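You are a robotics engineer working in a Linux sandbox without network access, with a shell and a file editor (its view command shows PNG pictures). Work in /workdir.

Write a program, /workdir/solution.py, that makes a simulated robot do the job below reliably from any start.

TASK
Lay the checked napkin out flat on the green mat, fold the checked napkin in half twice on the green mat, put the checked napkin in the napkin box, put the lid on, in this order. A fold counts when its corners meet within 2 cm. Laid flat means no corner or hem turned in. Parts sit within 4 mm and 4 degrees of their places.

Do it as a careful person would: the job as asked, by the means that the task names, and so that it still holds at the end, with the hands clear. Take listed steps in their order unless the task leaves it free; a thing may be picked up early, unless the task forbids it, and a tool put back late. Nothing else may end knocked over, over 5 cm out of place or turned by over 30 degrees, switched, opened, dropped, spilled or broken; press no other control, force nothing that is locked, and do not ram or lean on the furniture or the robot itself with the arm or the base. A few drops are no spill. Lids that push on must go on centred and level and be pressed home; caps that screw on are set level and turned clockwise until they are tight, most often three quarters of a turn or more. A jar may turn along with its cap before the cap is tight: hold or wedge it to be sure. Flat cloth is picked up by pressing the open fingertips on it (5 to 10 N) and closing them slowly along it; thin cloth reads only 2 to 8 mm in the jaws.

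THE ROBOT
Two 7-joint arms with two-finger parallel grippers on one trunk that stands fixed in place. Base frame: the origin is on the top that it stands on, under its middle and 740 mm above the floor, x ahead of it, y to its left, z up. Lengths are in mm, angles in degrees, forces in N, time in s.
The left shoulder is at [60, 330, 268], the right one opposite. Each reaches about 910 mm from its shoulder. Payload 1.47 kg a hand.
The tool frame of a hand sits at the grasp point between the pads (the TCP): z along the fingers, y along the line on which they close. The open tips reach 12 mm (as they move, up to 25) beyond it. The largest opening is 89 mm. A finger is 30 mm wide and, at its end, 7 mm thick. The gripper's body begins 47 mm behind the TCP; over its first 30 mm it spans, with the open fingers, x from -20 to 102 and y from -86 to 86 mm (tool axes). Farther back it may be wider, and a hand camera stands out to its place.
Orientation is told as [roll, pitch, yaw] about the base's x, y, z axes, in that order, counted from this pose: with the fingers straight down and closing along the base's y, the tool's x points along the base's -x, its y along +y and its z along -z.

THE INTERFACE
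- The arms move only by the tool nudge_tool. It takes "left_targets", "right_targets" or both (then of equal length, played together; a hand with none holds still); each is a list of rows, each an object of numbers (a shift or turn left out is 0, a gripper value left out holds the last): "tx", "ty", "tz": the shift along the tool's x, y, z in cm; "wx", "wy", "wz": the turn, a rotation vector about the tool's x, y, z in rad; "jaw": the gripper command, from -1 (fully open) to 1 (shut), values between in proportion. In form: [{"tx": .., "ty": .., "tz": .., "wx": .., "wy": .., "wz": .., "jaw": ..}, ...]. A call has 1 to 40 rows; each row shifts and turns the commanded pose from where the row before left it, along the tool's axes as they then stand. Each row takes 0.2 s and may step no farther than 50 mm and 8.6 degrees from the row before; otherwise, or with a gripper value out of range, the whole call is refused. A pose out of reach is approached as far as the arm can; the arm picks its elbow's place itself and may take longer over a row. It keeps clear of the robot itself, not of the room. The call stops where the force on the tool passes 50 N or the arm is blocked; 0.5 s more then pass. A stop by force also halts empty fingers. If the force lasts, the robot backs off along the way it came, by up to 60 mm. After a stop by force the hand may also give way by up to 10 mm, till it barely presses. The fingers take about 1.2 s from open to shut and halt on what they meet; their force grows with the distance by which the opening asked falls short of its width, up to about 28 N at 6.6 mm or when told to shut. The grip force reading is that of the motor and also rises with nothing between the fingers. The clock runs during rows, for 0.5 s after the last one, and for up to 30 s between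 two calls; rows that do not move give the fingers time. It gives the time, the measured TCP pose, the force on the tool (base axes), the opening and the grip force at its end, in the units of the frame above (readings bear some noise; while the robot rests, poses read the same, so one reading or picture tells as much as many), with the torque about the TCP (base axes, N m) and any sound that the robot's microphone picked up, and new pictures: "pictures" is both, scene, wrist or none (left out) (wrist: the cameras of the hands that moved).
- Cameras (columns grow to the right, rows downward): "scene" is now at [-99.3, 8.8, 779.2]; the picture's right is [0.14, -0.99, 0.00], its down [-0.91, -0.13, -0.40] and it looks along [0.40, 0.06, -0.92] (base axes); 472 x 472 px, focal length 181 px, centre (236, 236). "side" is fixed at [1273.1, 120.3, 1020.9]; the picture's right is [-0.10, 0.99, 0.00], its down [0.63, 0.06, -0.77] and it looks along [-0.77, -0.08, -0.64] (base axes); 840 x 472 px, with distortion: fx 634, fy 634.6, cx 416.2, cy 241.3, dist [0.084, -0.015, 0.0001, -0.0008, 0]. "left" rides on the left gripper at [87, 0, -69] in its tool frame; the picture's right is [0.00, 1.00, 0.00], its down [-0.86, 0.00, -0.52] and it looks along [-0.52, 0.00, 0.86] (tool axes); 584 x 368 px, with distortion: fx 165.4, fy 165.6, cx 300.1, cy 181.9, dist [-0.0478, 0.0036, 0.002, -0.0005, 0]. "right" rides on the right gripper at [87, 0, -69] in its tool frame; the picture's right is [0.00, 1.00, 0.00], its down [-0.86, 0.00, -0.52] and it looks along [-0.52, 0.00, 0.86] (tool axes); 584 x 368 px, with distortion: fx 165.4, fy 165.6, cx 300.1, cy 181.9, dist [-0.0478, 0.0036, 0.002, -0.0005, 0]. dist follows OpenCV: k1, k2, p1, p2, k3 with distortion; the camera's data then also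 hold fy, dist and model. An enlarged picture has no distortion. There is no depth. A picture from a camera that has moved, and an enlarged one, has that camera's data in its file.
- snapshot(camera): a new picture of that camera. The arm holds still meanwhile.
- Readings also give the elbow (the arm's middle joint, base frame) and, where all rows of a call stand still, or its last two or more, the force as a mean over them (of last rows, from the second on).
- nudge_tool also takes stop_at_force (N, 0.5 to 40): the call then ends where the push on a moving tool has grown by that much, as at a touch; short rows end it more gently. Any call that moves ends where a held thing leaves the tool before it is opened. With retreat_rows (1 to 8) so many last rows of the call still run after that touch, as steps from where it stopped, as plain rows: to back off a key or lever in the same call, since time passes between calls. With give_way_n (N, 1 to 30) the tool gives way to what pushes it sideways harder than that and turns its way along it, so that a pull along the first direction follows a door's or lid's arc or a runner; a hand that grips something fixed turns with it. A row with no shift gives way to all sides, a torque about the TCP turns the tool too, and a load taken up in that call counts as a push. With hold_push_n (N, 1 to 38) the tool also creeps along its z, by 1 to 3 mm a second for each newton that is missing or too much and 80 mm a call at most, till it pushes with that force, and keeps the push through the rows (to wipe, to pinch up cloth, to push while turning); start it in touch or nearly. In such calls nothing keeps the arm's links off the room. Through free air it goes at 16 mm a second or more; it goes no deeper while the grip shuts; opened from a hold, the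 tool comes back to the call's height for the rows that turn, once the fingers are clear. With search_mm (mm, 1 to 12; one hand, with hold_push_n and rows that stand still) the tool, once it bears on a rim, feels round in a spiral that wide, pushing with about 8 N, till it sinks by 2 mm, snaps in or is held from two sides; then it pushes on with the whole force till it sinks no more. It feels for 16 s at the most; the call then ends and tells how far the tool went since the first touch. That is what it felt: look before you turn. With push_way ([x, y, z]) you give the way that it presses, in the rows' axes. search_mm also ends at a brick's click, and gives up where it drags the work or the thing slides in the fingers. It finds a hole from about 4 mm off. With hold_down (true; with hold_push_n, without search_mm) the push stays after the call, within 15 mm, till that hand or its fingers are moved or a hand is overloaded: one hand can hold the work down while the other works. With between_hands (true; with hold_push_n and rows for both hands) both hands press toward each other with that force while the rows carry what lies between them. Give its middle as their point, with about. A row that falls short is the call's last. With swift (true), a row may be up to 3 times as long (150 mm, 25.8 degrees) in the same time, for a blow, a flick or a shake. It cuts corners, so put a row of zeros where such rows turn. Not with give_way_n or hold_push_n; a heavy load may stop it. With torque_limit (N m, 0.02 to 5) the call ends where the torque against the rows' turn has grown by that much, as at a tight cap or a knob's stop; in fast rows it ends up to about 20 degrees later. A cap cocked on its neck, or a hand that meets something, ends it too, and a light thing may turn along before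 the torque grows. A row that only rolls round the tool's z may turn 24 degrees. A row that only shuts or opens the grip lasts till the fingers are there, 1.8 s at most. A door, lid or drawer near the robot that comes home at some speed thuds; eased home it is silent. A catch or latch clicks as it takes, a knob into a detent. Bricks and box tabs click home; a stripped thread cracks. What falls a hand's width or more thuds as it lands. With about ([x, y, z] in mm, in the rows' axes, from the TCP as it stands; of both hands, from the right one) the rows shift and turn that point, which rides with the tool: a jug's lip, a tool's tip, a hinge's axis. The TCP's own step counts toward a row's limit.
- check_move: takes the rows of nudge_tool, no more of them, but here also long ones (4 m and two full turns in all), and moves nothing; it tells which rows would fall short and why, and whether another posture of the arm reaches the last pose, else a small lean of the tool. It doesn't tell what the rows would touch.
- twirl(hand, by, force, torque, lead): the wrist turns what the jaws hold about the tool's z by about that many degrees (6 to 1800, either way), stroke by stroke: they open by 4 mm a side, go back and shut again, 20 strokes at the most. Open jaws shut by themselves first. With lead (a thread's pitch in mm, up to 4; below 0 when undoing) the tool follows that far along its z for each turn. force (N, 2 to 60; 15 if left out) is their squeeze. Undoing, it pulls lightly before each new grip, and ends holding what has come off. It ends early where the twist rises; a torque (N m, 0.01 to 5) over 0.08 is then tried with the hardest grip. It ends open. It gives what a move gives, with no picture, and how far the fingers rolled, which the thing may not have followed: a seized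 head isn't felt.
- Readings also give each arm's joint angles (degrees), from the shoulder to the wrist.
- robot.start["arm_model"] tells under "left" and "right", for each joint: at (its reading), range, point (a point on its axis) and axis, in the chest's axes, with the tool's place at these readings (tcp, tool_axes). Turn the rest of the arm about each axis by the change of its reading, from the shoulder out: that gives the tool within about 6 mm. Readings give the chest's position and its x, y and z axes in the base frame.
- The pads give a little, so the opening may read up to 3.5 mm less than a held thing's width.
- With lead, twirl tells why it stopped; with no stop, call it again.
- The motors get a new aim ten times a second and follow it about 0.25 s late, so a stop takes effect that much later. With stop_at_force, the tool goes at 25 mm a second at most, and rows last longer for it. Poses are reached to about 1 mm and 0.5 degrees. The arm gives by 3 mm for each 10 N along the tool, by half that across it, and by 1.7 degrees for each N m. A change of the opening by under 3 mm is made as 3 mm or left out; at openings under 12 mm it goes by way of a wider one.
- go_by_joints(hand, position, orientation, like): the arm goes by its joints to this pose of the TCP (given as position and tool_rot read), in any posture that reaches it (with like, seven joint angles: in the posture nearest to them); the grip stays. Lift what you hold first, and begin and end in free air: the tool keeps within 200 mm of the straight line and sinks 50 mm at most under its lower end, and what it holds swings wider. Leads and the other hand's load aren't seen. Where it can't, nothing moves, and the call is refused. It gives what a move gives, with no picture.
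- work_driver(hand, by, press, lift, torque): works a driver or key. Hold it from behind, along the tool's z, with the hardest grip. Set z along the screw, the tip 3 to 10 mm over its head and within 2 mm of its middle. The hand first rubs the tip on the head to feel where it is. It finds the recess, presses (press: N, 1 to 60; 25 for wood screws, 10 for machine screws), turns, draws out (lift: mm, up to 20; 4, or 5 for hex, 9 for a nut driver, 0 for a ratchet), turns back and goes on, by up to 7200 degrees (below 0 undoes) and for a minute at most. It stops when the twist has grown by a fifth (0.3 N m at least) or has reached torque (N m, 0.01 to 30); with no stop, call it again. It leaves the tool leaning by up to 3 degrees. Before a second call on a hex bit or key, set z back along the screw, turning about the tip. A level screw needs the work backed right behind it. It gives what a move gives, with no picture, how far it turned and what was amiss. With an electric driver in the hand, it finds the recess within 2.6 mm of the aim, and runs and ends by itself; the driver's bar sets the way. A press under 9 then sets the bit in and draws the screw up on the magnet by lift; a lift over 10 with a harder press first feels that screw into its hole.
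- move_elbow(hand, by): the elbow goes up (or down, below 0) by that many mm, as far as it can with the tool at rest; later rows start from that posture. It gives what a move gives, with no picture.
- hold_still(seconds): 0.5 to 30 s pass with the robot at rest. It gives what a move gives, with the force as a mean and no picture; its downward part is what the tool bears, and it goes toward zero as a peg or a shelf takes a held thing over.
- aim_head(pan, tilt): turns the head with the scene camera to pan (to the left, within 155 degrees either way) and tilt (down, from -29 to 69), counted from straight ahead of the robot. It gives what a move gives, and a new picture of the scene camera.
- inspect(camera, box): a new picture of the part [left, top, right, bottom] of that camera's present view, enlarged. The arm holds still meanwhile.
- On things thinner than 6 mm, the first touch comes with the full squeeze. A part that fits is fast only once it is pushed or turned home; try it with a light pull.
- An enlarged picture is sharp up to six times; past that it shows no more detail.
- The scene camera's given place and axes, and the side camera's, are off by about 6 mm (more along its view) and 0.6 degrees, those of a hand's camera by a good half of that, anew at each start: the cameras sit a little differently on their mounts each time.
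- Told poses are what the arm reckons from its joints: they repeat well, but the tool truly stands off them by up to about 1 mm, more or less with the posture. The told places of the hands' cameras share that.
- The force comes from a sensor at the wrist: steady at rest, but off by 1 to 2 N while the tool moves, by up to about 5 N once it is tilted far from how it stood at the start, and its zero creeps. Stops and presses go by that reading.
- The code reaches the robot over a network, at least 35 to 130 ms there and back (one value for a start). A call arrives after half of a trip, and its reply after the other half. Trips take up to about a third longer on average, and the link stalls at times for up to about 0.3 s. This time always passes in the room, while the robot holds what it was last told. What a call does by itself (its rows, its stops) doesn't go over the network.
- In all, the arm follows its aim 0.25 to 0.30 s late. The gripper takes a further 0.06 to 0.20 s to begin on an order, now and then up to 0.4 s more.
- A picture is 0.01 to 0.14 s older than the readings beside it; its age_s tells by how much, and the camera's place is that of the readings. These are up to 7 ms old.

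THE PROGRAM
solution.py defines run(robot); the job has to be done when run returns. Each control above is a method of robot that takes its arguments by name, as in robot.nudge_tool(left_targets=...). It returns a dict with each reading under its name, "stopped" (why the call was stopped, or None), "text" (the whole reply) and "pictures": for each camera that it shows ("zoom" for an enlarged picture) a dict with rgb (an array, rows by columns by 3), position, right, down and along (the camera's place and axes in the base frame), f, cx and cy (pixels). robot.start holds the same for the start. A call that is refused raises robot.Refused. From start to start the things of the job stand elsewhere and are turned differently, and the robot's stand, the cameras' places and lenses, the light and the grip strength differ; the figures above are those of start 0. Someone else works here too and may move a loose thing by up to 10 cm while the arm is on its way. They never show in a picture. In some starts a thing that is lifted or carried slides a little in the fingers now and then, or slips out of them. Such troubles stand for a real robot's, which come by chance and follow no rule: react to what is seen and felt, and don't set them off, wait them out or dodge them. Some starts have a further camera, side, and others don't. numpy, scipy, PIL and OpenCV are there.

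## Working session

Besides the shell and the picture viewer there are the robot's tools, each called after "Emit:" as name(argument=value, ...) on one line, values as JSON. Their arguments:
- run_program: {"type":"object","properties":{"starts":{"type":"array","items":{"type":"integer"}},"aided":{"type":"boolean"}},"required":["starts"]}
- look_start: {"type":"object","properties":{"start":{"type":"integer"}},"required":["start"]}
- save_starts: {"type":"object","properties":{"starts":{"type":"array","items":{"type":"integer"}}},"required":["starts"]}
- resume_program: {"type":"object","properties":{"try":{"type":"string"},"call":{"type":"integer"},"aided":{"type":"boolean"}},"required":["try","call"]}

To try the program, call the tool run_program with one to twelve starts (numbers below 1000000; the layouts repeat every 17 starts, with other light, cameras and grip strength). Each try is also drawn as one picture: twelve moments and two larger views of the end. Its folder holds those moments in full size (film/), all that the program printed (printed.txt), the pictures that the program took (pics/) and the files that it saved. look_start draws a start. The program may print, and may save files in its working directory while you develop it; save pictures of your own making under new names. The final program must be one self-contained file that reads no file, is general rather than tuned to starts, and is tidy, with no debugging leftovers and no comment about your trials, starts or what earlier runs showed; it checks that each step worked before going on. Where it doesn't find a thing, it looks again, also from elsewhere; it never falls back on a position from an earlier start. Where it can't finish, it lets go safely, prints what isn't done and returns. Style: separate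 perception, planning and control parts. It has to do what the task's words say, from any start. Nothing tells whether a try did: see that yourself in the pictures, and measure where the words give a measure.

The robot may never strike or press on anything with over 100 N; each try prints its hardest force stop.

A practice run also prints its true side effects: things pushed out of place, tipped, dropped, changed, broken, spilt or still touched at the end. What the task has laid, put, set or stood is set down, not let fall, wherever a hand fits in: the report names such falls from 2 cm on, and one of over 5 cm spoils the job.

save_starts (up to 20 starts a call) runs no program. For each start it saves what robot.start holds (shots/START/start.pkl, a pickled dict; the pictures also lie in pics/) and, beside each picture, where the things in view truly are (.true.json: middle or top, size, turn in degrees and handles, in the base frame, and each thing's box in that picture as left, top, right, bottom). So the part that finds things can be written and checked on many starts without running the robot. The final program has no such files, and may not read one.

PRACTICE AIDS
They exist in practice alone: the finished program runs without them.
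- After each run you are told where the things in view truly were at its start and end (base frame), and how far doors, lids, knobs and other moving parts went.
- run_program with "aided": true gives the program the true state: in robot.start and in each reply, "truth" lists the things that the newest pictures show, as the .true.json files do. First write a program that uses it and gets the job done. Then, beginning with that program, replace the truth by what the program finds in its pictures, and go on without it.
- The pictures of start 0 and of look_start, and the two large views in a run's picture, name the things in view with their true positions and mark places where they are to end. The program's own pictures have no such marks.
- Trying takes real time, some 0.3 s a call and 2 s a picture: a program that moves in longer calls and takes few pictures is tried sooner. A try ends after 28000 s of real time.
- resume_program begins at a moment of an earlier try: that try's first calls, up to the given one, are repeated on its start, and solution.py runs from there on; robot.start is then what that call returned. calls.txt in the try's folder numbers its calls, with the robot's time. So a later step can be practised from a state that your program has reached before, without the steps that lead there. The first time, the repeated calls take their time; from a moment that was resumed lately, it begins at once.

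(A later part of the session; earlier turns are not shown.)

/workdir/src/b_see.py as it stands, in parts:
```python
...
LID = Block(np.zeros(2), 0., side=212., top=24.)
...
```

Emit:
run_program(starts=[0,3,4,7,14,15,9,12], aided=true)

```text
start 0: the program ran to its end; ended at 443 s after 253 calls; force stops 0; side effects: none; picture: runs/022_start0/film.png
truly, at the start (base frame, mm): checked napkin middle [336.0, -126.0, 21.0], its own corners [[425.0, -151.0, 1.0], [345.0, -53.0, 2.0], [364.0, -71.0, 24.0], [273.0, -226.0, 24.0]], 20% lying open; green mat top [265.0, -100.0, 0.0], turned 90.0 degrees; napkin box top [253.0, 158.0, 4.0], turned -163.0 degrees; napkin box middle [253.0, 158.0, 20.0], turned -163.0 degrees; bow lid middle [307.0, -322.0, 22.0], turned -24.0 degrees
truly, at the end (base frame, mm): checked napkin middle [317.0, -16.0, 2.0], its own corners [[166.0, 133.0, 8.0], [173.0, -142.0, 1.0], [467.0, -164.0, 14.0], [474.0, 133.0, 1.0]], 91% lying open; green mat top [265.0, -100.0, 0.0], turned 90.0 degrees; napkin box top [314.0, 364.0, 4.0], turned -180.0 degrees; napkin box middle [314.0, 364.0, 20.0], turned -180.0 degrees; bow lid middle [314.0, 365.0, 44.0], turned 0.0 degrees; teal t-shirt middle [119.0, -673.0, 36.0], its own corners (two of the hem, then the upper outer ends) [[115.0, -594.0, 5.0], [123.0, -666.0, 5.0], [21.0, -722.0, 5.0], [196.0, -618.0, 5.0]], the middle of its top edge [96.0, -757.0, 9.0], 20% lying open; washing tub middle [110.0, -670.0, 35.0], turned 180.0 degrees

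start 3: the program ran to its end; ended at 440 s after 301 calls; force stops 0; side effects: none; picture: runs/022_start3/film.png
truly, at the start (base frame, mm): checked napkin middle [316.0, 19.0, 19.0], its own corners [[391.0, -25.0, 1.0], [338.0, 65.0, 1.0], [356.0, 58.0, 36.0], [243.0, -88.0, 6.0]], 22% lying open; green mat top [315.0, 0.0, 0.0], turned 90.0 degrees; napkin box top [345.0, 248.0, 4.0], turned -158.0 degrees; napkin box middle [345.0, 248.0, 20.0], turned -158.0 degrees; bow lid middle [368.0, -260.0, 22.0], turned -38.0 degrees
truly, at the end (base frame, mm): checked napkin middle [386.0, 246.0, 23.0], its own corners [[380.0, 340.0, 14.0], [417.0, 326.0, 5.0], [509.0, 204.0, 32.0], [474.0, 265.0, 1.0]], 29% lying open; green mat top [315.0, 0.0, 0.0], turned 90.0 degrees; napkin box top [345.0, 249.0, 4.0], turned -158.0 degrees; napkin box middle [345.0, 249.0, 20.0], turned -158.0 degrees; bow lid middle [364.0, -385.0, 22.0], turned 0.0 degrees; teal t-shirt middle [170.0, -594.0, 36.0], its own corners (two of the hem, then the upper outer ends) [[173.0, -515.0, 5.0], [174.0, -588.0, 5.0], [67.0, -634.0, 5.0], [252.0, -547.0, 5.0]], the middle of its top edge [139.0, -676.0, 9.0], 21% lying open; washing tub middle [161.0, -591.0, 35.0], turned 174.0 degrees
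"solution.py", line 1589, in run
    try: (experiment if 'experiment' in globals() else _run)(DEV.wrap(robot))
         ~~~~~~~~~~~~~~~~~~~~~~~~~~~~~~~~~~~~~~~~~~~~~~~~~~~^^^^^^^^^^^^^^^^^
  File "solution.py", line 1527, in run
    job.close_box()
    ~~~~~~~~~~~~~^^
  File "solution.py", line 1505, in close_box
    self.carry('box', 'left', self.homes.get('box', self.blocks['box']))
    ~~~~~~~~~~^^^^^^^^^^^^^^^^^^^^^^^^^^^^^^^^^^^^^^^^^^^^^^^^^^^^^^^^^^
  File "solution.py", line 1306, in carry
    raise GiveUp(f'the {name} could not be moved')
<run_path>.GiveUp: the box could not be moved

start 4: the program ran to its end; ended at 252 s after 174 calls; force stops 0; side effects: none; picture: runs/022_start4/film.png
truly, at the start (base frame, mm): checked napkin middle [270.0, 39.0, 20.0], its own corners [[358.0, 31.0, 5.0], [271.0, 86.0, 1.0], [282.0, 94.0, 1.0], [211.0, -85.0, 1.0]], 21% lying open; green mat top [265.0, 50.0, 0.0], turned 90.0 degrees; napkin box top [288.0, 306.0, 4.0], turned -10.0 degrees; napkin box middle [288.0, 306.0, 20.0], turned -10.0 degrees; bow lid middle [280.0, -213.0, 22.0], turned -101.0 degrees
truly, at the end (base frame, mm): checked napkin middle [320.0, 101.0, 4.0], its own corners [[288.0, 3.0, 4.0], [537.0, 144.0, -5.0], [319.0, -1.0, 1.0], [102.0, 131.0, 1.0]], 50% lying open; green mat top [265.0, 50.0, 0.0], turned 90.0 degrees; napkin box top [317.0, 384.0, 4.0], turned 0.0 degrees; napkin box middle [317.0, 384.0, 20.0], turned 0.0 degrees; bow lid middle [316.0, 382.0, 44.0], turned -90.0 degrees; teal t-shirt middle [132.0, -572.0, 36.0], its own corners (two of the hem, then the upper outer ends) [[149.0, -494.0, 5.0], [137.0, -566.0, 5.0], [24.0, -593.0, 5.0], [221.0, -539.0, 5.0]], the middle of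 its top edge [87.0, -647.0, 9.0], 20% lying open; washing tub middle [123.0, -567.0, 35.0], turned 165.0 degrees

start 7: the program ran to its end; ended at 449 s after 259 calls; force stops 0; side effects: none; picture: runs/022_start7/film.png
truly, at the start (base frame, mm): checked napkin middle [375.0, -5.0, 21.0], its own corners [[469.0, -28.0, 4.0], [386.0, 41.0, 1.0], [404.0, 44.0, 28.0], [352.0, -124.0, 5.0]], 22% lying open; green mat top [415.0, 0.0, 0.0], turned 90.0 degrees; napkin box top [516.0, 263.0, 4.0], turned -10.0 degrees; napkin box middle [516.0, 263.0, 20.0], turned -10.0 degrees; bow lid middle [467.0, -303.0, 22.0], turned 89.0 degrees
truly, at the end (base frame, mm): checked napkin middle [408.0, 64.0, 8.0], its own corners [[441.0, -11.0, 5.0], [435.0, -50.0, 1.0], [276.0, 37.0, 13.0], [255.0, 150.0, 9.0]], 38% lying open; green mat top [415.0, 0.0, 0.0], turned 90.0 degrees; napkin box top [513.0, 386.0, 4.0], turned 0.0 degrees; napkin box middle [513.0, 386.0, 20.0], turned 0.0 degrees; bow lid middle [512.0, 384.0, 44.0], turned 90.0 degrees; teal t-shirt middle [264.0, -595.0, 36.0], its own corners (two of the hem, then the upper outer ends) [[266.0, -515.0, 5.0], [268.0, -588.0, 5.0], [162.0, -636.0, 5.0], [345.0, -546.0, 5.0]], the middle of its top edge [234.0, -677.0, 9.0], 21% lying open; washing tub middle [255.0, -591.0, 35.0], turned 175.0 degrees

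start 14: the program ran to its end; ended at 336 s after 224 calls; force stops 0; side effects: none; picture: runs/022_start14/film.png
truly, at the start (base frame, mm): checked napkin middle [410.0, -187.0, 19.0], its own corners [[499.0, -215.0, 1.0], [413.0, -126.0, 1.0], [421.0, -163.0, 52.0], [374.0, -323.0, 3.0]], 25% lying open; green mat top [415.0, -150.0, 0.0], turned 90.0 degrees; napkin box top [431.0, 63.0, 4.0], turned -30.0 degrees; napkin box middle [431.0, 63.0, 20.0], turned -30.0 degrees; bow lid middle [411.0, -434.0, 22.0], turned 27.0 degrees
truly, at the end (base frame, mm): checked napkin middle [448.0, 54.0, 7.0], its own corners [[549.0, 83.0, 15.0], [548.0, 72.0, 5.0], [550.0, 74.0, 5.0], [548.0, 86.0, 5.0]], 26% lying open; green mat top [415.0, -150.0, 0.0], turned 90.0 degrees; napkin box top [432.0, 62.0, 4.0], turned -30.0 degrees; napkin box middle [432.0, 62.0, 20.0], turned -30.0 degrees; bow lid middle [434.0, 60.0, 44.0], turned -29.0 degrees; teal t-shirt middle [269.0, -723.0, 36.0], its own corners (two of the hem, then the upper outer ends) [[265.0, -644.0, 5.0], [273.0, -716.0, 5.0], [171.0, -772.0, 5.0], [346.0, -668.0, 5.0]], the middle of its top edge [246.0, -807.0, 9.0], 20% lying open; washing tub middle [260.0, -720.0, 35.0], turned 180.0 degrees

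start 15: the program ran to its end; ended at 476 s after 259 calls; force stops 0; side effects: none; picture: runs/022_start15/film.png
truly, at the start (base frame, mm): checked napkin middle [538.0, -164.0, 21.0], its own corners [[619.0, -196.0, 7.0], [552.0, -105.0, 1.0], [579.0, -123.0, 8.0], [471.0, -268.0, 2.0]], 21% lying open; green mat top [465.0, -200.0, 0.0], turned 90.0 degrees; napkin box top [453.0, 89.0, 4.0], turned 167.0 degrees; napkin box middle [453.0, 89.0, 20.0], turned 167.0 degrees; bow lid middle [510.0, -434.0, 22.0], turned 98.0 degrees
truly, at the end (base frame, mm): checked napkin middle [502.0, 73.0, 11.0], its own corners [[610.0, 127.0, 2.0], [382.0, 108.0, 1.0], [411.0, 9.0, 14.0], [442.0, 157.0, 13.0]], 32% lying open; green mat top [465.0, -200.0, 0.0], turned 90.0 degrees; napkin box top [447.0, 266.0, 4.0], turned -180.0 degrees; napkin box middle [447.0, 266.0, 20.0], turned -180.0 degrees; bow lid middle [446.0, 267.0, 44.0], turned 90.0 degrees; teal t-shirt middle [319.0, -773.0, 36.0], its own corners (two of the hem, then the upper outer ends) [[315.0, -694.0, 5.0], [323.0, -766.0, 5.0], [221.0, -822.0, 5.0], [396.0, -718.0, 5.0]], the middle of its top edge [296.0, -857.0, 9.0], 20% lying open; washing tub middle [310.0, -770.0, 35.0], turned 180.0 degrees

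start 9: the program ran to its end; ended at 372 s after 232 calls; force stops 0; side effects: none; picture: runs/022_start9/film.png
truly, at the start (base frame, mm): checked napkin middle [324.0, -57.0, 23.0], its own corners [[401.0, -113.0, 1.0], [350.0, -38.0, 0.0], [375.0, -25.0, 16.0], [212.0, -136.0, 1.0]], 21% lying open; green mat top [315.0, -50.0, 0.0], turned 90.0 degrees; napkin box top [337.0, 121.0, 4.0], turned 168.0 degrees; napkin box middle [337.0, 121.0, 20.0], turned 168.0 degrees; bow lid middle [318.0, -288.0, 22.0], turned 57.0 degrees
truly, at the end (base frame, mm): checked napkin middle [372.0, 133.0, 17.0], its own corners [[417.0, 57.0, 21.0], [417.0, 91.0, 8.0], [417.0, 53.0, 13.0], [390.0, 73.0, 6.0]], 22% lying open; green mat top [315.0, -50.0, 0.0], turned 90.0 degrees; napkin box top [336.0, 122.0, 4.0], turned 168.0 degrees; napkin box middle [336.0, 122.0, 20.0], turned 168.0 degrees; bow lid middle [335.0, 123.0, 44.0], turned 78.0 degrees; teal t-shirt middle [169.0, -623.0, 36.0], its own corners (two of the hem, then the upper outer ends) [[165.0, -544.0, 5.0], [173.0, -616.0, 5.0], [71.0, -672.0, 5.0], [246.0, -568.0, 5.0]], the middle of its top edge [146.0, -707.0, 9.0], 20% lying open; washing tub middle [160.0, -620.0, 35.0], turned 180.0 degrees

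start 12: the program ran to its end; ended at 422 s after 223 calls; force stops 0; side effects: none; picture: runs/022_start12/film.png
truly, at the start (base frame, mm): checked napkin middle [239.0, -25.0, 19.0], its own corners [[325.0, -36.0, 7.0], [257.0, 25.0, 1.0], [266.0, 30.0, 20.0], [156.0, -124.0, 1.0]], 21% lying open; green mat top [265.0, -50.0, 0.0], turned 90.0 degrees; napkin box top [312.0, 223.0, 4.0], turned 57.0 degrees; napkin box middle [312.0, 223.0, 20.0], turned 57.0 degrees; bow lid middle [390.0, -433.0, 22.0], turned -173.0 degrees
truly, at the end (base frame, mm): checked napkin middle [291.0, 108.0, 6.0], its own corners [[170.0, -59.0, 1.0], [380.0, 77.0, 4.0], [294.0, 274.0, 3.0], [364.0, 47.0, 24.0]], 37% lying open; green mat top [265.0, -50.0, 0.0], turned 90.0 degrees; napkin box top [314.0, 385.0, 4.0], turned 90.0 degrees; napkin box middle [314.0, 385.0, 20.0], turned 90.0 degrees; bow lid middle [318.0, -41.0, 26.0], turned -180.0 degrees; teal t-shirt middle [119.0, -623.0, 36.0], its own corners (two of the hem, then the upper outer ends) [[115.0, -544.0, 5.0], [123.0, -616.0, 5.0], [21.0, -672.0, 5.0], [196.0, -568.0, 5.0]], the middle of its top edge [96.0, -707.0, 9.0], 20% lying open; washing tub middle [110.0, -620.0, 35.0], turned 180.0 degrees
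~~^^^^^^^^^^^^^^^^^
  File "solution.py", line 1527, in run
    job.close_box()
    ~~~~~~~~~~~~~^^
  File "solution.py", line 1511, in close_box
    self.put_lid_on(hand)
    ~~~~~~~~~~~~~~~^^^^^^
  File "solution.py", line 1490, in put_lid_on
    self.arms.move([{hand: shifted(grip, z=BOX.top + 7)}, {hand: over}], step=25)
    ~~~~~~~~~~~~~~^^^^^^^^^^^^^^^^^^^^^^^^^^^^^^^^^^^^^^^^^^^^^^^^^^^^^^^^^^^^^^^
  File "solution.py", line 1066, in move
    raise Setback(stopped)
<run_path>.Setback: stopped in row 5 (left hand): the held thing left the tool; the commanded pose is now the measured one
```

```bash
cd /workdir; cat > dev/sum.sh <<'E'
#!/bin/bash
# usage: sum.sh RUN starts...
r=$1; shift
for s in "$@"; do echo "=== $s"; grep -E "NOTE (plan|gap|SETBACK|TROUBLE|flat|FOLD|lower|skirt|STAGE [^u]|EXC|PACK|LID)|TRUE napkin \[|^    !" runs/${r}_start$s/log.txt | grep -v "changed by as much" | sed -e 's/  NOTE //; s/  TRUE napkin /   T /; s/; the commanded pose.*//; s/, /,/g' | cut -c1-150; done
E
chmod +x dev/sum.sh; dev/sum.sh 022 14 9 3 4
```

```text
=== 14
   T [[499,-215,1],[413,-126,1],[421,-163,52],[374,-323,3]] open 0.25 top 53.0 d [124,64,174,165,107,201]
flat? [190.1 182.9 147.  161.1] stray 28.8 short 35.9 skew 42.6 area 163.2
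plan hang
   T [[375,-102,1],[373,-234,7],[477,-109,1],[394,162,1]] open 0.48 top 41.0 d [132,163,283,265,102,397]
flat? [196.2 296.3 198.1 351.7] stray 41.4 short 56.4 skew 193.8 area 225.7
plan spread 39.0 380 turn 5 0 -320
gap 309.9 -> 343.6
   T [[337,-28,8],[557,-241,1],[439,-7,1],[548,174,1]] open 0.62 top 21.0 d [306,262,211,292,104,415]
flat? [352.2 278.  231.5 349.8] stray 24.9 short 61.1 skew 244.5 area 255.1
plan spread 15.0 274 turn -47 180 -360
gap 281.5 -> 282.4
   T [[276,81,0],[271,-222,14],[570,-214,1],[559,95,1]] open 0.93 top 14.0 d [303,299,309,283,416,428]
   T [[276,81,0],[271,-222,14],[569,-214,1],[559,95,1]] open 0.93 top 14.0 d [303,298,309,283,416,428]
   T [[244,81,2],[240,-224,1],[554,-219,1],[548,91,1]] open 0.95 top 12.0 d [305,314,310,304,431,441]
flat? [311.9 317.7 318.  311.4] stray 5.6 short 8.8 skew 19.9 area 315.3
   T [[544,-161,133],[240,-163,132],[246,40,9],[553,29,1]] open 0.64 top 145.0 d [304,237,307,232,380,390]
   T [[544,-161,132],[240,-163,132],[246,39,9],[553,29,1]] open 0.64 top 145.0 d [304,237,307,231,379,390]
lower left [552.5  27.5] planned [545.9   7. ]
lower right [239.8  49. ] planned [234.1   7. ]
   T [[548,17,3],[247,37,4],[246,48,5],[553,41,6]] open 0.48 top 17.0 d [302,11,307,25,304,306]
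   T [[548,17,3],[246,36,4],[246,48,5],[553,41,6]] open 0.47 top 16.0 d [303,12,307,25,304,307]
   T [[548,38,3],[247,45,1],[246,49,1],[552,43,2]] open 0.48 top 14.0 d [301,4,306,6,302,305]
   T [[549,37,2],[247,45,2],[246,49,1],[553,43,1]] open 0.49 top 14.0 d [302,4,307,7,303,306]
FOLD1 [321.5 161.2 316.2 155.1] (4.657074594431847,6.114268363654367)
STAGE folded once call 142
   T [[298,-6,141],[485,26,7],[496,18,1],[298,0,132]] open 0.32 top 153.0 d [232,15,238,11,244,226]
lower right [ 524.4 -100.5] planned [ 467.  -150.6]
   T [[298,-6,141],[485,26,7],[496,18,1],[298,1,132]] open 0.32 top 153.0 d [232,15,238,11,244,226]
lower left [497.8  24.6] planned [467.   10.6]
   T [[483,23,11],[492,29,1],[504,20,2],[482,30,2]] open 0.25 top 23.0 d [15,15,24,11,23,10]
   T [[501,31,14],[493,29,0],[505,20,2],[483,32,1]] open 0.26 top 21.0 d [16,15,25,22,17,10]
   T [[502,31,14],[493,29,1],[505,20,1],[484,32,1]] open 0.26 top 20.0 d [16,15,24,22,17,9]
FOLD2 [170.3 171.6 163.4 162.3] (13.565567368154682,11.168739261462349)
STAGE folded twice call 165
   T [[581,393,56],[558,377,48],[561,369,45],[572,389,59]] open 0.07 top 208.0 d [29,9,27,10,33,21]
   T [[569,390,56],[550,374,49],[553,366,45],[561,385,58]] open 0.06 top 208.0 d [26,9,24,10,31,18]
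   T [[537,393,16],[541,382,5],[541,385,5],[534,394,5]] open 0.26 top 20.0 d [16,3,11,11,14,14]
STAGE packed call 187
   T [[549,83,15],[547,72,5],[549,74,5],[547,85,5]] open 0.26 top 20.0 d [15,3,11,10,13,13]
STAGE box home call 201
skirt 22.1
skirt 21.9
skirt 21.8
   T [[549,83,15],[548,72,5],[550,74,5],[548,86,5]] open 0.26 top 20.0 d [15,3,12,10,13,14]
=== 9
   T [[401,-113,1],[350,-38,0],[375,-25,16],[212,-136,1]] open 0.21 top 63.0 d [91,32,198,190,93,169]
flat? [195.3 136.2 137.3 152.3] stray 22.4 short 21.4 skew 27.3 area 152.1
plan hang
   T [[342,204,4],[341,123,1],[297,-121,3],[431,9,1]] open 0.39 top 29.0 d [81,248,187,214,328,145]
flat? [195.7 217.3 147.5 439.9] stray 29.8 short 69.9 skew 57.9 area 201.1
plan spread 39.0 374 turn 8 180 -360
gap 284.4 -> 309.8
   T [[257,169,2],[383,47,1],[247,-186,2],[429,35,2]] open 0.42 top 26.0 d [175,270,286,218,355,48]
flat? [285.4  78.1 235.  451. ] stray 29.8 short 45.5 skew 101.1 area 211.9
plan spread 39.0 274 turn 40 0 -320
gap 244.4 -> 273.4
   T [[207,150,25],[227,-137,9],[495,-135,3],[500,160,1]] open 0.85 top 26.0 d [288,268,295,294,406,403]
flat? [310.3 270.1 311.1 300.7] stray 15.6 short 9.2 skew 0.8 area 298.9
plan spread 15.0 274 turn 90 180 -360
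gap 275.7 -> 275.5
   T [[246,-152,12],[521,-142,9],[535,159,5],[245,150,2]] open 0.92 top 14.0 d [275,301,290,302,425,402]
   T [[215,-157,6],[510,-142,9],[523,159,5],[216,149,1]] open 0.94 top 14.0 d [295,301,307,306,441,414]
flat? [309.6 306.6 316.5 315.1] stray 6.7 short 9.9 skew 9.7 area 312.9
   T [[519,92,132],[496,-91,1],[202,-102,1],[211,94,133]] open 0.63 top 145.0 d [226,294,236,308,394,365]
   T [[518,92,132],[496,-91,1],[202,-102,1],[212,94,133]] open 0.63 top 145.0 d [226,294,237,306,393,364]
lower left [ 199.2 -107.6] planned [205.2 -77. ]
   T [[518,92,132],[496,-91,1],[202,-102,1],[212,93,133]] open 0.63 top 145.0 d [226,294,236,306,393,363]
lower right [ 507.4 -102.3] planned [514.8 -77. ]
   T [[512,-91,3],[497,-92,1],[200,-115,1],[206,-95,3]] open 0.48 top 17.0 d [15,298,21,306,313,291]
   T [[511,-105,1],[497,-92,0],[200,-115,1],[206,-100,2]] open 0.48 top 16.0 d [19,298,16,305,311,291]
   T [[512,-105,1],[497,-92,1],[200,-115,1],[207,-104,2]] open 0.48 top 16.0 d [20,298,13,305,312,290]
FOLD1 [161.3 315.3 150.3 325.2] (4.142510229064703,4.11808859331706)
STAGE folded once call 151
   T [[268,-83,136],[268,-69,132],[457,-82,8],[444,-86,4]] open 0.31 top 148.0 d [15,226,14,220,228,218]
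   T [[268,-83,136],[268,-69,132],[457,-83,8],[443,-86,4]] open 0.31 top 148.0 d [15,226,15,219,228,217]
lower right [464.5 -83.9] planned [437.  -77.5]
   T [[268,-83,136],[268,-69,132],[457,-82,9],[443,-86,5]] open 0.31 top 148.0 d [15,226,15,219,228,217]
   T [[268,-83,136],[268,-69,132],[457,-82,8],[443,-86,4]] open 0.31 top 147.0 d [15,226,15,219,228,217]
lower left [451.6  70.3] planned [437.   77.5]
   T [[451,-90,7],[449,-76,2],[480,-81,4],[463,-87,1]] open 0.26 top 25.0 d [15,31,18,14,31,18]
   T [[451,-89,6],[449,-76,2],[480,-81,4],[463,-87,1]] open 0.26 top 25.0 d [14,31,18,13,30,18]
   T [[467,-87,1],[451,-76,2],[481,-80,2],[464,-87,0]] open 0.26 top 24.0 d [19,30,18,3,16,17]
   T [[466,-88,2],[449,-76,5],[481,-79,5],[464,-86,3]] open 0.26 top 23.0 d [21,32,18,3,18,18]
FOLD2 [164.2 171.4 162.8 158.1] (5.596749589822708,6.835870354256154)
STAGE folded twice call 173
   T [[484,311,57],[418,361,28],[408,334,5],[434,334,49]] open 0.11 top 208.0 d [88,37,51,56,95,38]
   T [[488,312,57],[418,361,28],[408,333,5],[434,334,49]] open 0.11 top 208.0 d [90,38,51,59,98,38]
   T [[427,317,25],[418,362,10],[415,326,9],[401,346,5]] open 0.21 top 75.0 d [48,36,25,44,22,24]
STAGE packed call 195
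   T [[408,37,25],[409,82,10],[398,47,9],[388,71,5]] open 0.21 top 75.0 d [47,37,26,44,21,24]
STAGE box home call 209
   T [[416,56,22],[417,90,8],[417,53,13],[390,73,6]] open 0.22 top 54.0 d [37,37,34,35,10,32]
skirt 21.9
skirt 21.6
skirt 21.1
   T [[417,57,21],[417,91,8],[417,53,13],[390,73,6]] open 0.22 top 40.0 d [36,38,34,35,9,33]
=== 3
   T [[391,-25,1],[338,65,1],[356,58,36],[243,-88,6]] open 0.22 top 60.0 d [104,40,187,161,97,180]
flat? [138.9 182.3 165.8 130. ] stray 39.4 short 14.3 skew 4.4 area 152.5
plan hang
   T [[478,-27,18],[324,77,1],[397,188,33],[264,-20,1]] open 0.35 top 33.0 d [187,137,249,215,230,114]
flat? [209.9 179.5 190.9 334.9] stray 26.7 short 58.4 skew 145.6 area 193.4
plan spread 39.0 274 turn 16 180 -360
gap 232.7 -> 240.7
   T [[442,-143,4],[481,168,1],[270,168,20],[227,-87,1]] open 0.74 top 22.0 d [313,212,259,222,356,360]
flat? [232.7 316.1 265.7 307.2] stray 7.7 short 10.3 skew 29.8 area 278.4
plan spread 15.0 274 turn 7 0 -360
gap 282.5 -> 280.6
   T [[474,-152,1],[475,153,4],[191,165,1],[192,-142,2]] open 0.93 top 14.0 d [305,284,307,282,425,409]
   T [[503,-152,1],[497,159,4],[203,166,1],[203,-140,2]] open 0.96 top 14.0 d [311,294,306,300,437,419]
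flat? [314.2 319.9 310.  312.4] stray 6.0 short 8.3 skew 20.2 area 314.0
   T [[484,-93,133],[174,-93,134],[176,93,18],[476,98,2]] open 0.64 top 145.0 d [310,219,300,232,378,381]
   T [[483,-93,133],[174,-93,134],[176,93,18],[476,98,2]] open 0.64 top 145.0 d [309,219,300,232,377,381]
lower right [467.7 102.1] planned [490.  77.]
lower left [179.7 113.9] planned [170.  77.]
   T [[477,89,4],[167,102,3],[171,118,11],[475,103,1]] open 0.48 top 15.0 d [310,18,305,14,307,308]
   T [[478,96,1],[169,111,2],[171,122,8],[475,103,1]] open 0.49 top 14.0 d [309,13,305,8,308,306]
   T [[478,98,2],[169,112,3],[171,121,9],[475,103,1]] open 0.49 top 16.0 d [309,11,305,6,308,306]
FOLD1 [325.7 157.  315.8 158.4] (4.9780545741047435,5.91244933187058)
STAGE folded once call 136
   T [[267,64,129],[486,72,17],[529,-16,7],[331,-113,13]] open 0.39 top 141.0 d [246,98,221,221,300,241]
   T [[267,64,129],[486,72,17],[529,-16,7],[330,-113,13]] open 0.39 top 141.0 d [246,98,221,221,300,242]
lower right [557.4 -27.9] planned [437.  -77.5]
lower left [499.8  67.5] planned [437.   77.5]
   T [[482,68,1],[510,66,4],[571,-5,10],[470,-141,1]] open 0.26 top 42.0 d [28,94,170,209,115,211]
   T [[482,68,1],[510,66,4],[570,-5,10],[470,-140,1]] open 0.26 top 42.0 d [28,93,168,208,115,210]
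   T [[482,70,1],[510,64,5],[574,-5,4],[470,-141,1]] open 0.27 top 41.0 d [29,94,171,211,119,209]
   T [[491,69,4],[509,64,9],[572,-5,6],[470,-142,1]] open 0.27 top 40.0 d [19,93,171,212,110,210]
FOLD2 [236.8 156.6 164.5 134.7] (25.767223967481026,39.96579131499667)
STAGE folded twice call 158
   T [[464,423,66],[458,425,32],[465,293,1],[539,348,1]] open 0.15 top 210.0 d [35,136,92,124,145,116]
   T [[463,423,66],[458,424,32],[465,293,1],[539,348,1]] open 0.15 top 209.0 d [34,135,92,125,145,115]
   T [[405,459,15],[434,432,5],[475,281,33],[468,350,1]] open 0.29 top 57.0 d [41,159,76,127,192,89]
   T [[406,458,15],[434,432,5],[475,281,33],[468,350,1]] open 0.29 top 57.0 d [39,159,76,125,191,89]
STAGE packed call 180
   T [[380,340,14],[417,326,5],[509,204,32],[474,265,1]] open 0.29 top 57.0 d [41,155,77,121,188,84]
SETBACK the box could not be measured
SETBACK the box could not be measured
SETBACK the box could not be measured
SETBACK the box could not be measured
SETBACK the box could not be measured
EXCEPTION Traceback (most recent call last):
=== 4
   T [[358,31,5],[271,86,1],[282,94,1],[211,-85,1]] open 0.21 top 59.0 d [103,14,193,187,99,181]
flat? [185.4 217.1 151.2  83.5] stray 20.9 short 25.9 skew 86.0 area 149.8
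plan hang
   T [[299,25,1],[368,-153,3],[397,61,1],[285,244,1]] open 0.5 top 36.0 d [191,216,215,219,104,406]
flat? [213.1 303.6 165.7 343.7] stray 26.5 short 22.3 skew 160.3 area 227.6
plan spread 39.0 380 turn 80 90 -320
gap 326.9 -> 380.1
    ! stopped in row 9 (left hand): the arm was blocked (arm near the robot's body)
SETBACK stopped in row 9 (left hand): the arm was blocked (arm near the robot's body)
    ! left hand out of reach,approached as far as the arm can: row 4 (row 4: the arm would meet the robot's body; short by 23.0 mm and 1.0 degrees)
SETBACK the left hand fell short of its aim
    ! left hand out of reach,approached as far as the arm can: row 2 (row 2: the arm would meet the robot's body; short by 26.0 mm and 1.0 degrees)
SETBACK the left hand fell short of its aim
    ! left hand out of reach,approached as far as the arm can: row 2 (row 2: the arm would meet the robot's body; short by 29.0 mm and 2.0 degrees)
SETBACK the left hand fell short of its aim
    ! left hand out of reach,approached as far as the arm can: row 2 (row 2: the arm would meet the robot's body; short by 31.0 mm and 2.0 degrees)
SETBACK the left hand fell short of its aim
    ! left hand out of reach,approached as far as the arm can: row 2 (row 2: the arm would meet the robot's body; short by 34.0 mm and 2.0 degrees)
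    ! stopped in row 3 (left hand): the arm was blocked (arm near the robot's body)
SETBACK stopped in row 3 (left hand): the arm was blocked (arm near the robot's body)
    ! left hand out of reach,approached as far as the arm can: row 2 (row 2: the arm would meet the robot's body; short by 35.0 mm and 2.0 degrees)
SETBACK the left hand fell short of its aim
    ! left hand out of reach,approached as far as the arm can: row 2 (row 2: the arm would meet the robot's body; short by 41.0 mm and 2.0 degrees)
SETBACK the left hand fell short of its aim
TROUBLE the napkin would not lie flat
    ! left hand out of reach,approached as far as the arm can: row 2 (row 2: the arm would meet the robot's body; short by 22.0 mm and 0.0 degrees)
SETBACK the left hand fell short of its aim
   T [[318,-74,13],[540,146,-6],[316,-4,1],[102,135,1]] open 0.58 top 19.0 d [313,270,255,301,71,438]
   T [[287,3,5],[537,142,-5],[319,-1,1],[102,131,1]] open 0.48 top 21.0 d [286,261,254,225,32,435]
STAGE box home call 151
   T [[287,3,5],[537,142,-5],[320,0,1],[102,131,1]] open 0.48 top 21.0 d [286,259,254,225,33,435]
   T [[288,3,4],[537,144,-5],[319,-1,1],[102,131,1]] open 0.5 top 24.0 d [286,262,254,226,31,435]
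skirt 21.2
skirt 20.9
skirt 20.7
```

```bash
cd /workdir; dev/sum.sh 022 0 7 12 15
```

```text
=== 0
   T [[425,-151,1],[345,-53,2],[364,-71,24],[273,-226,24]] open 0.2 top 53.0 d [127,34,180,171,103,189]
   T [[425,-150,1],[345,-54,2],[365,-71,24],[266,-221,1]] open 0.21 top 53.0 d [125,34,181,174,102,185]
flat? [170.9 192.8 149.9 115.4] stray 24.4 short 35.9 skew 80.3 area 147.5
plan hang
   T [[360,-21,1],[204,-163,1],[334,-88,9],[328,209,1]] open 0.4 top 27.0 d [211,150,297,232,72,392]
flat? [212.6 277.9  70.6 392.7] stray 20.5 short 45.7 skew 112.5 area 202.7
plan spread 39.0 380 turn -71 -90 -280
gap 296.2 -> 353.0
   T [[319,85,13],[106,-137,1],[335,10,1],[538,-123,-8]] open 0.59 top 17.0 d [308,272,243,303,78,432]
flat? [234.8 288.1 378.2 339. ] stray 26.9 short 79.6 skew 286.5 area 243.8
plan spread 39.0 274 turn 44 180 -360
    ! right hand out of reach,approached as far as the arm can: row 2 (row 2: the arm would meet the robot's body; short by 23.0 mm and 0.0 degrees)
SETBACK the right hand fell short of its aim
flat? [232.4 290.5 377.6 340.3] stray 26.3 short 78.8 skew 286.5 area 243.8
plan spread 39.0 274 turn 43 180 -360
    ! right hand out of reach,approached as far as the arm can: row 2 (row 2: the arm would meet the robot's body; short by 21.0 mm and 0.0 degrees)
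SETBACK the right hand fell short of its aim
flat? [232.6 290.1 378.2 339.4] stray 26.9 short 79.0 skew 286.1 area 243.9
plan spread 39.0 274 turn 46 90 -280
gap 253.5 -> 268.3
   T [[167,112,1],[173,-154,1],[475,-140,6],[470,86,1]] open 0.81 top 17.0 d [266,302,226,304,398,382]
flat? [273.  310.2 266.5 312.7] stray 7.0 short 3.4 skew 3.2 area 290.4
plan spread 15.0 274 turn 90 180 -360
gap 287.1 -> 283.1
   T [[183,-168,3],[447,-168,1],[432,142,6],[218,121,1]] open 0.79 top 24.0 d [264,310,215,291,398,369]
   T [[182,-168,3],[446,-168,1],[432,142,6],[218,121,1]] open 0.79 top 24.0 d [264,310,215,291,398,368]
   T [[168,-169,1],[436,-167,1],[419,142,6],[208,124,1]] open 0.8 top 21.0 d [268,310,212,296,400,370]
flat? [307.4 274.7 316.9 259.6] stray 8.9 short 4.1 skew 0.5 area 289.7
plan spread 15.0 274 turn -0 180 -360
gap 276.8 -> 281.0
   T [[183,-169,1],[446,-164,1],[434,145,6],[223,133,1]] open 0.8 top 27.0 d [263,309,211,305,402,371]
   T [[145,-167,3],[435,-159,1],[417,148,6],[206,132,1]] open 0.84 top 23.0 d [290,308,212,305,416,370]
flat? [314.2 289.1 314.2 260.7] stray 8.2 short 3.0 skew 11.5 area 295.1
plan spread 15.0 274 turn -3 0 -320
gap 279.0 -> 280.4
   T [[141,-170,13],[433,-162,0],[423,127,12],[194,133,1]] open 0.88 top 20.0 d [292,289,229,308,410,380]
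   T [[159,-175,13],[461,-169,1],[451,135,6],[205,127,1]] open 0.91 top 19.0 d [302,304,246,306,426,391]
flat? [321.3 317.8 313.1 275.5] stray 9.8 short 11.9 skew 15.1 area 306.8
plan spread 15.0 274 turn -2 0 -320
gap 274.4 -> 272.5
   T [[144,-172,14],[434,-158,0],[407,132,2],[192,125,1]] open 0.88 top 18.0 d [291,291,215,301,402,372]
   T [[159,-177,14],[463,-165,1],[434,132,7],[199,120,1]] open 0.89 top 18.0 d [305,298,235,300,414,388]
flat? [321.5 306.3 300.3 293.7] stray 19.7 short 25.8 skew 10.0 area 304.9
plan spread 39.0 274 turn -92 180 -360
gap 276.1 -> 280.1
TROUBLE the napkin would not lie flat
   T [[167,133,9],[173,-141,1],[467,-173,11],[477,135,1]] open 0.91 top 21.0 d [274,296,308,310,429,411]
SETBACK the grip on the lid failed
   T [[166,133,8],[173,-142,1],[465,-163,17],[474,133,1]] open 0.91 top 20.0 d [275,293,297,308,421,408]
STAGE box home call 230
   T [[166,133,8],[173,-142,1],[465,-163,16],[474,133,1]] open 0.91 top 20.0 d [275,293,297,308,421,408]
   T [[166,133,8],[173,-142,1],[467,-164,14],[474,133,1]] open 0.91 top 20.0 d [275,295,297,308,423,408]
skirt 21.0
skirt 20.8
skirt 20.6
=== 7
   T [[469,-28,4],[386,41,1],[404,44,28],[352,-124,5]] open 0.22 top 58.0 d [108,33,177,151,100,169]
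SETBACK the grip on the box failed
flat? [150.2 169.1 145.7 150.2] stray 24.8 short 18.7 skew 0.9 area 152.7
plan hang
   T [[438,-4,1],[318,84,15],[339,-28,1],[386,-234,1]] open 0.39 top 32.0 d [149,115,211,236,102,325]
flat? [401.2 143.2 207.5 198.9] stray 18.3 short 36.4 skew 14.1 area 200.8
plan spread 39.0 360 turn -4 180 -360
gap 269.9 -> 357.1
   T [[466,37,11],[224,167,13],[435,15,1],[295,-208,1]] open 0.51 top 21.0 d [275,260,263,299,39,382]
flat? [242.4 352.4 326.2 259.2] stray 18.8 short 52.8 skew 280.1 area 231.2
plan spread 39.0 274 turn 35 0 -360
gap 272.2 -> 281.8
   T [[587,187,5],[318,136,14],[531,141,1],[591,-106,1]] open 0.47 top 22.0 d [274,213,254,293,73,365]
flat? [195.4 335.7 305.1 259.8] stray 16.9 short 44.9 skew 236.1 area 218.9
plan hang
   T [[335,23,1],[498,-104,11],[375,-6,1],[388,234,1]] open 0.48 top 28.0 d [207,158,240,218,49,356]
flat? [176.6 221.9 427.9 194.9] stray 20.5 short 39.8 skew 17.5 area 223.4
plan spread 39.0 380 turn -12 0 -360
gap 303.3 -> 344.2
   T [[361,-2,12],[582,-141,2],[403,25,1],[550,232,1]] open 0.52 top 21.0 d [261,244,254,301,51,374]
flat? [312.   73.  413.6 350.8] stray 18.7 short 48.4 skew 220.0 area 231.4
plan spread 39.0 274 turn 39 180 -360
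gap 267.7 -> 280.0
   T [[246,-151,6],[554,-158,3],[551,143,4],[243,135,5]] open 0.9 top 14.0 d [308,301,308,286,424,427]
flat? [294.7 313.2 289.9 312. ] stray 23.8 short 6.0 skew 3.1 area 304.6
plan spread 15.0 274 turn -1 0 -360
gap 269.9 -> 275.8
   T [[224,-149,11],[505,-152,2],[505,154,2],[219,152,4]] open 0.92 top 15.0 d [281,306,286,301,413,417]
   T [[234,-149,11],[533,-148,1],[533,154,1],[230,154,4]] open 0.95 top 11.0 d [299,302,303,303,426,428]
flat? [309.2 316.2 307.9 314.8] stray 5.7 short 8.7 skew 7.1 area 312.5
   T [[249,-57,1],[243,140,132],[546,139,134],[550,-55,1]] open 0.64 top 145.0 d [237,303,235,301,380,387]
   T [[249,-57,1],[243,139,133],[546,139,134],[550,-55,1]] open 0.64 top 145.0 d [236,303,235,301,380,386]
lower right [239.7 -64.6] planned [231.9 -32. ]
lower left [548.1 -53.9] planned [548.1 -32. ]
   T [[250,-67,1],[247,-51,5],[550,-40,3],[552,-60,1]] open 0.48 top 17.0 d [17,303,20,302,301,305]
   T [[250,-68,1],[248,-54,5],[550,-43,2],[552,-61,1]] open 0.48 top 15.0 d [15,302,18,302,301,304]
   T [[250,-67,1],[249,-55,6],[550,-43,3],[552,-60,1]] open 0.48 top 17.0 d [13,301,17,302,301,303]
FOLD1 [155.4 314.3 157.6 324.8] (3.5463281458170117,5.5363218990129965)
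STAGE folded once call 206
   T [[456,-32,45],[484,-77,143],[279,-24,12],[250,123,2]] open 0.37 top 143.0 d [111,249,150,261,180,339]
   T [[456,-32,46],[484,-77,143],[279,-24,12],[250,123,2]] open 0.37 top 143.0 d [111,249,150,262,180,339]
lower left None planned [313.   77.5]
TROUBLE a lower corner is not to be seen
   T [[460,-36,5],[455,-73,1],[280,-21,13],[251,124,7]] open 0.41 top 32.0 d [38,183,148,263,181,284]
   T [[441,-11,6],[435,-50,1],[277,39,13],[255,150,9]] open 0.38 top 32.0 d [40,182,113,246,172,269]
STAGE box home call 236
   T [[441,-11,5],[435,-50,1],[276,37,13],[255,150,9]] open 0.38 top 32.0 d [40,182,115,246,172,269]
skirt 21.1
skirt 20.7
skirt 20.2
=== 12
   T [[325,-36,7],[257,25,1],[266,30,20],[156,-124,1]] open 0.21 top 59.0 d [92,22,190,191,89,180]
flat? [175.  212.7 155.   80.2] stray 21.0 short 17.8 skew 67.6 area 147.2
plan hang
   T [[277,-114,5],[329,73,1],[364,157,1],[275,106,1]] open 0.4 top 33.0 d [194,91,103,220,285,63]
flat? [142.6 332.3 138.6 307.3] stray 31.5 short 38.4 skew 57.4 area 204.2
plan spread 39.0 369 turn -83 -90 -280
gap 279.0 -> 317.7
   T [[122,-110,1],[348,31,6],[433,-147,3],[394,-3,5]] open 0.37 top 31.0 d [266,197,149,292,313,57]
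flat? [427.8 158.4 157.1 216.2] stray 38.9 short 43.2 skew 87.6 area 194.3
plan hang
   T [[321,223,1],[305,3,1],[351,-118,12],[374,-38,1]] open 0.37 top 29.0 d [221,130,84,266,342,80]
flat? [123.4 327.4 140.1 406.6] stray 31.5 short 63.7 skew 89.7 area 198.0
plan spread 39.0 380 turn 93 90 -320
gap 305.4 -> 329.0
    ! stopped in row 9 (left hand): the arm was blocked (arm near the robot's body)
SETBACK stopped in row 9 (left hand): the arm was blocked (arm near the robot's body)
   T [[118,134,1],[348,-27,2],[471,173,1],[326,-58,1]] open 0.45 top 26.0 d [281,235,273,283,355,38]
flat? [245.4 120.6 191.9 421. ] stray 46.7 short 18.8 skew 52.3 area 215.0
plan spread 39.0 274 turn -47 -90 -280
gap 258.4 -> 282.4
   T [[62,126,1],[157,-124,3],[396,-60,8],[133,-136,1]] open 0.44 top 24.0 d [267,247,274,271,382,27]
flat? [124.3 208.5 429.7 220.1] stray 34.7 short 22.7 skew 20.2 area 212.3
plan hang
   T [[171,-130,1],[385,0,1],[301,235,3],[372,-45,2]] open 0.41 top 27.0 d [250,250,289,218,387,47]
flat? [272.9  91.6 198.2 468.9] stray 36.8 short 40.6 skew 64.7 area 205.3
plan spread 39.0 380 turn 23 180 -360
gap 323.8 -> 347.5
   T [[187,-191,1],[360,17,3],[181,173,1],[409,-11,5]] open 0.47 top 26.0 d [271,237,293,286,364,56]
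flat? [407.5 242.8 149.2 178.1] stray 42.5 short 15.1 skew 38.1 area 221.0
plan spread 39.0 274 turn 50 90 -320
gap 272.4 -> 278.5
   T [[458,-81,1],[398,185,1],[164,150,1],[437,184,2]] open 0.45 top 25.0 d [273,237,275,266,374,39]
flat? [423.8 249.  115.8 208.5] stray 26.1 short 16.0 skew 9.6 area 216.0
plan hang
TROUBLE the napkin would not lie flat
   T [[170,-131,1],[396,17,7],[277,212,1],[390,-33,3]] open 0.43 top 23.0 d [270,229,270,241,359,51]
   T [[173,-62,1],[374,66,5],[294,275,2],[355,44,29]] open 0.37 top 35.0 d [238,224,240,212,358,38]
STAGE box home call 211
   T [[173,-62,1],[375,66,5],[294,275,2],[356,43,28]] open 0.37 top 35.0 d [239,224,242,213,358,38]
    ! stopped in row 5 (left hand): the held thing left the tool
EXCEPTION Traceback (most recent call last):
=== 15
   T [[619,-196,7],[552,-105,1],[579,-123,8],[471,-268,2]] open 0.21 top 64.0 d [113,33,181,165,83,182]
flat? [168.1 196.5 152.  105.3] stray 19.8 short 31.5 skew 81.6 area 148.0
plan hang
   T [[453,131,6],[330,48,1],[302,-118,1],[427,-121,1]] open 0.35 top 47.0 d [148,168,125,253,291,195]
flat? [265.2 211.8 276.5  63.6] stray 40.0 short 30.5 skew 49.3 area 189.6
plan spread 39.0 274 turn -14 0 -280
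gap 173.5 -> 182.6
   T [[567,85,4],[440,58,2],[412,-205,1],[553,-161,1]] open 0.5 top 42.0 d [130,264,148,246,329,246]
flat? [273.6 224.9 294.5 158.6] stray 21.6 short 21.6 skew 38.6 area 230.5
plan spread 39.0 274 turn -11 0 -360
gap 244.4 -> 280.7
   T [[542,56,1],[433,62,3],[406,-250,1],[554,-207,8]] open 0.61 top 24.0 d [109,313,154,263,335,295]
flat? [207.1 319.5 194.1 314.8] stray 5.9 short 6.3 skew 4.4 area 253.1
plan spread 15.0 274 turn 5 180 -320
gap 280.5 -> 282.2
   T [[593,41,2],[301,35,1],[307,-277,3],[580,-244,27]] open 0.89 top 27.0 d [292,312,276,286,428,395]
   T [[593,41,2],[301,35,1],[307,-277,3],[580,-245,26]] open 0.89 top 26.0 d [292,312,276,287,428,396]
   T [[579,42,2],[278,34,1],[280,-275,1],[564,-240,31]] open 0.93 top 31.0 d [301,309,288,284,436,397]
flat? [321.5 298.  314.6 304.7] stray 14.3 short 18.2 skew 9.3 area 309.6
plan spread 39.0 274 turn -93 0 -360
gap 278.4 -> 282.3
   T [[547,-244,1],[625,49,2],[310,72,1],[319,-226,26]] open 0.87 top 26.0 d [303,316,299,230,395,412]
flat? [276.8 306.2 300.  316. ] stray 19.2 short 11.2 skew 5.9 area 300.8
plan spread 39.0 274 turn -87 0 -360
gap 283.5 -> 281.7
   T [[312,-196,1],[604,-238,1],[596,62,1],[314,51,7]] open 0.83 top 17.0 d [295,300,282,247,384,409]
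flat? [289.3 298.4 296.  283.6] stray 11.1 short 5.9 skew 0.3 area 293.7
plan spread 15.0 274 turn -91 0 -360
gap 269.0 -> 265.2
   T [[339,48,1],[311,-242,1],[587,-226,2],[586,48,1]] open 0.84 top 16.0 d [291,276,274,247,370,400]
   T [[339,48,1],[311,-242,1],[587,-226,2],[586,47,1]] open 0.84 top 16.0 d [291,276,273,247,370,399]
   T [[349,49,1],[321,-241,1],[615,-225,1],[597,49,1]] open 0.85 top 15.0 d [291,294,275,248,382,400]
flat? [300.5 290.5 300.1 291.6] stray 13.1 short 19.0 skew 6.3 area 296.7
plan spread 39.0 274 turn 90 -90 -360
gap 273.6 -> 279.6
   T [[283,-254,1],[571,-341,1],[551,-41,1],[288,-72,1]] open 0.82 top 24.0 d [301,301,265,182,342,390]
flat? [254.8 312.5 302.6 305.5] stray 15.0 short 21.7 skew 40.5 area 292.5
plan hang
   T [[440,81,3],[381,-107,8],[514,-196,1],[437,-20,1]] open 0.4 top 31.0 d [197,160,192,101,287,104]
flat? [195.4 173.  375.7 169. ] stray 24.7 short 40.2 skew 20.8 area 203.5
plan spread 39.0 349 turn -17 0 -360
gap 259.1 -> 296.9
TROUBLE the napkin would not lie flat
   T [[563,72,2],[411,-104,1],[528,-248,17],[418,-16,15]] open 0.44 top 29.0 d [233,186,257,170,322,89]
   T [[610,127,2],[383,109,1],[419,21,9],[442,157,13]] open 0.31 top 55.0 d [228,95,138,171,219,77]
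STAGE box home call 236
   T [[610,127,2],[382,108,1],[411,9,14],[442,157,13]] open 0.33 top 53.0 d [229,104,151,171,232,78]
skirt 21.9
skirt 21.7
skirt 21.4
```

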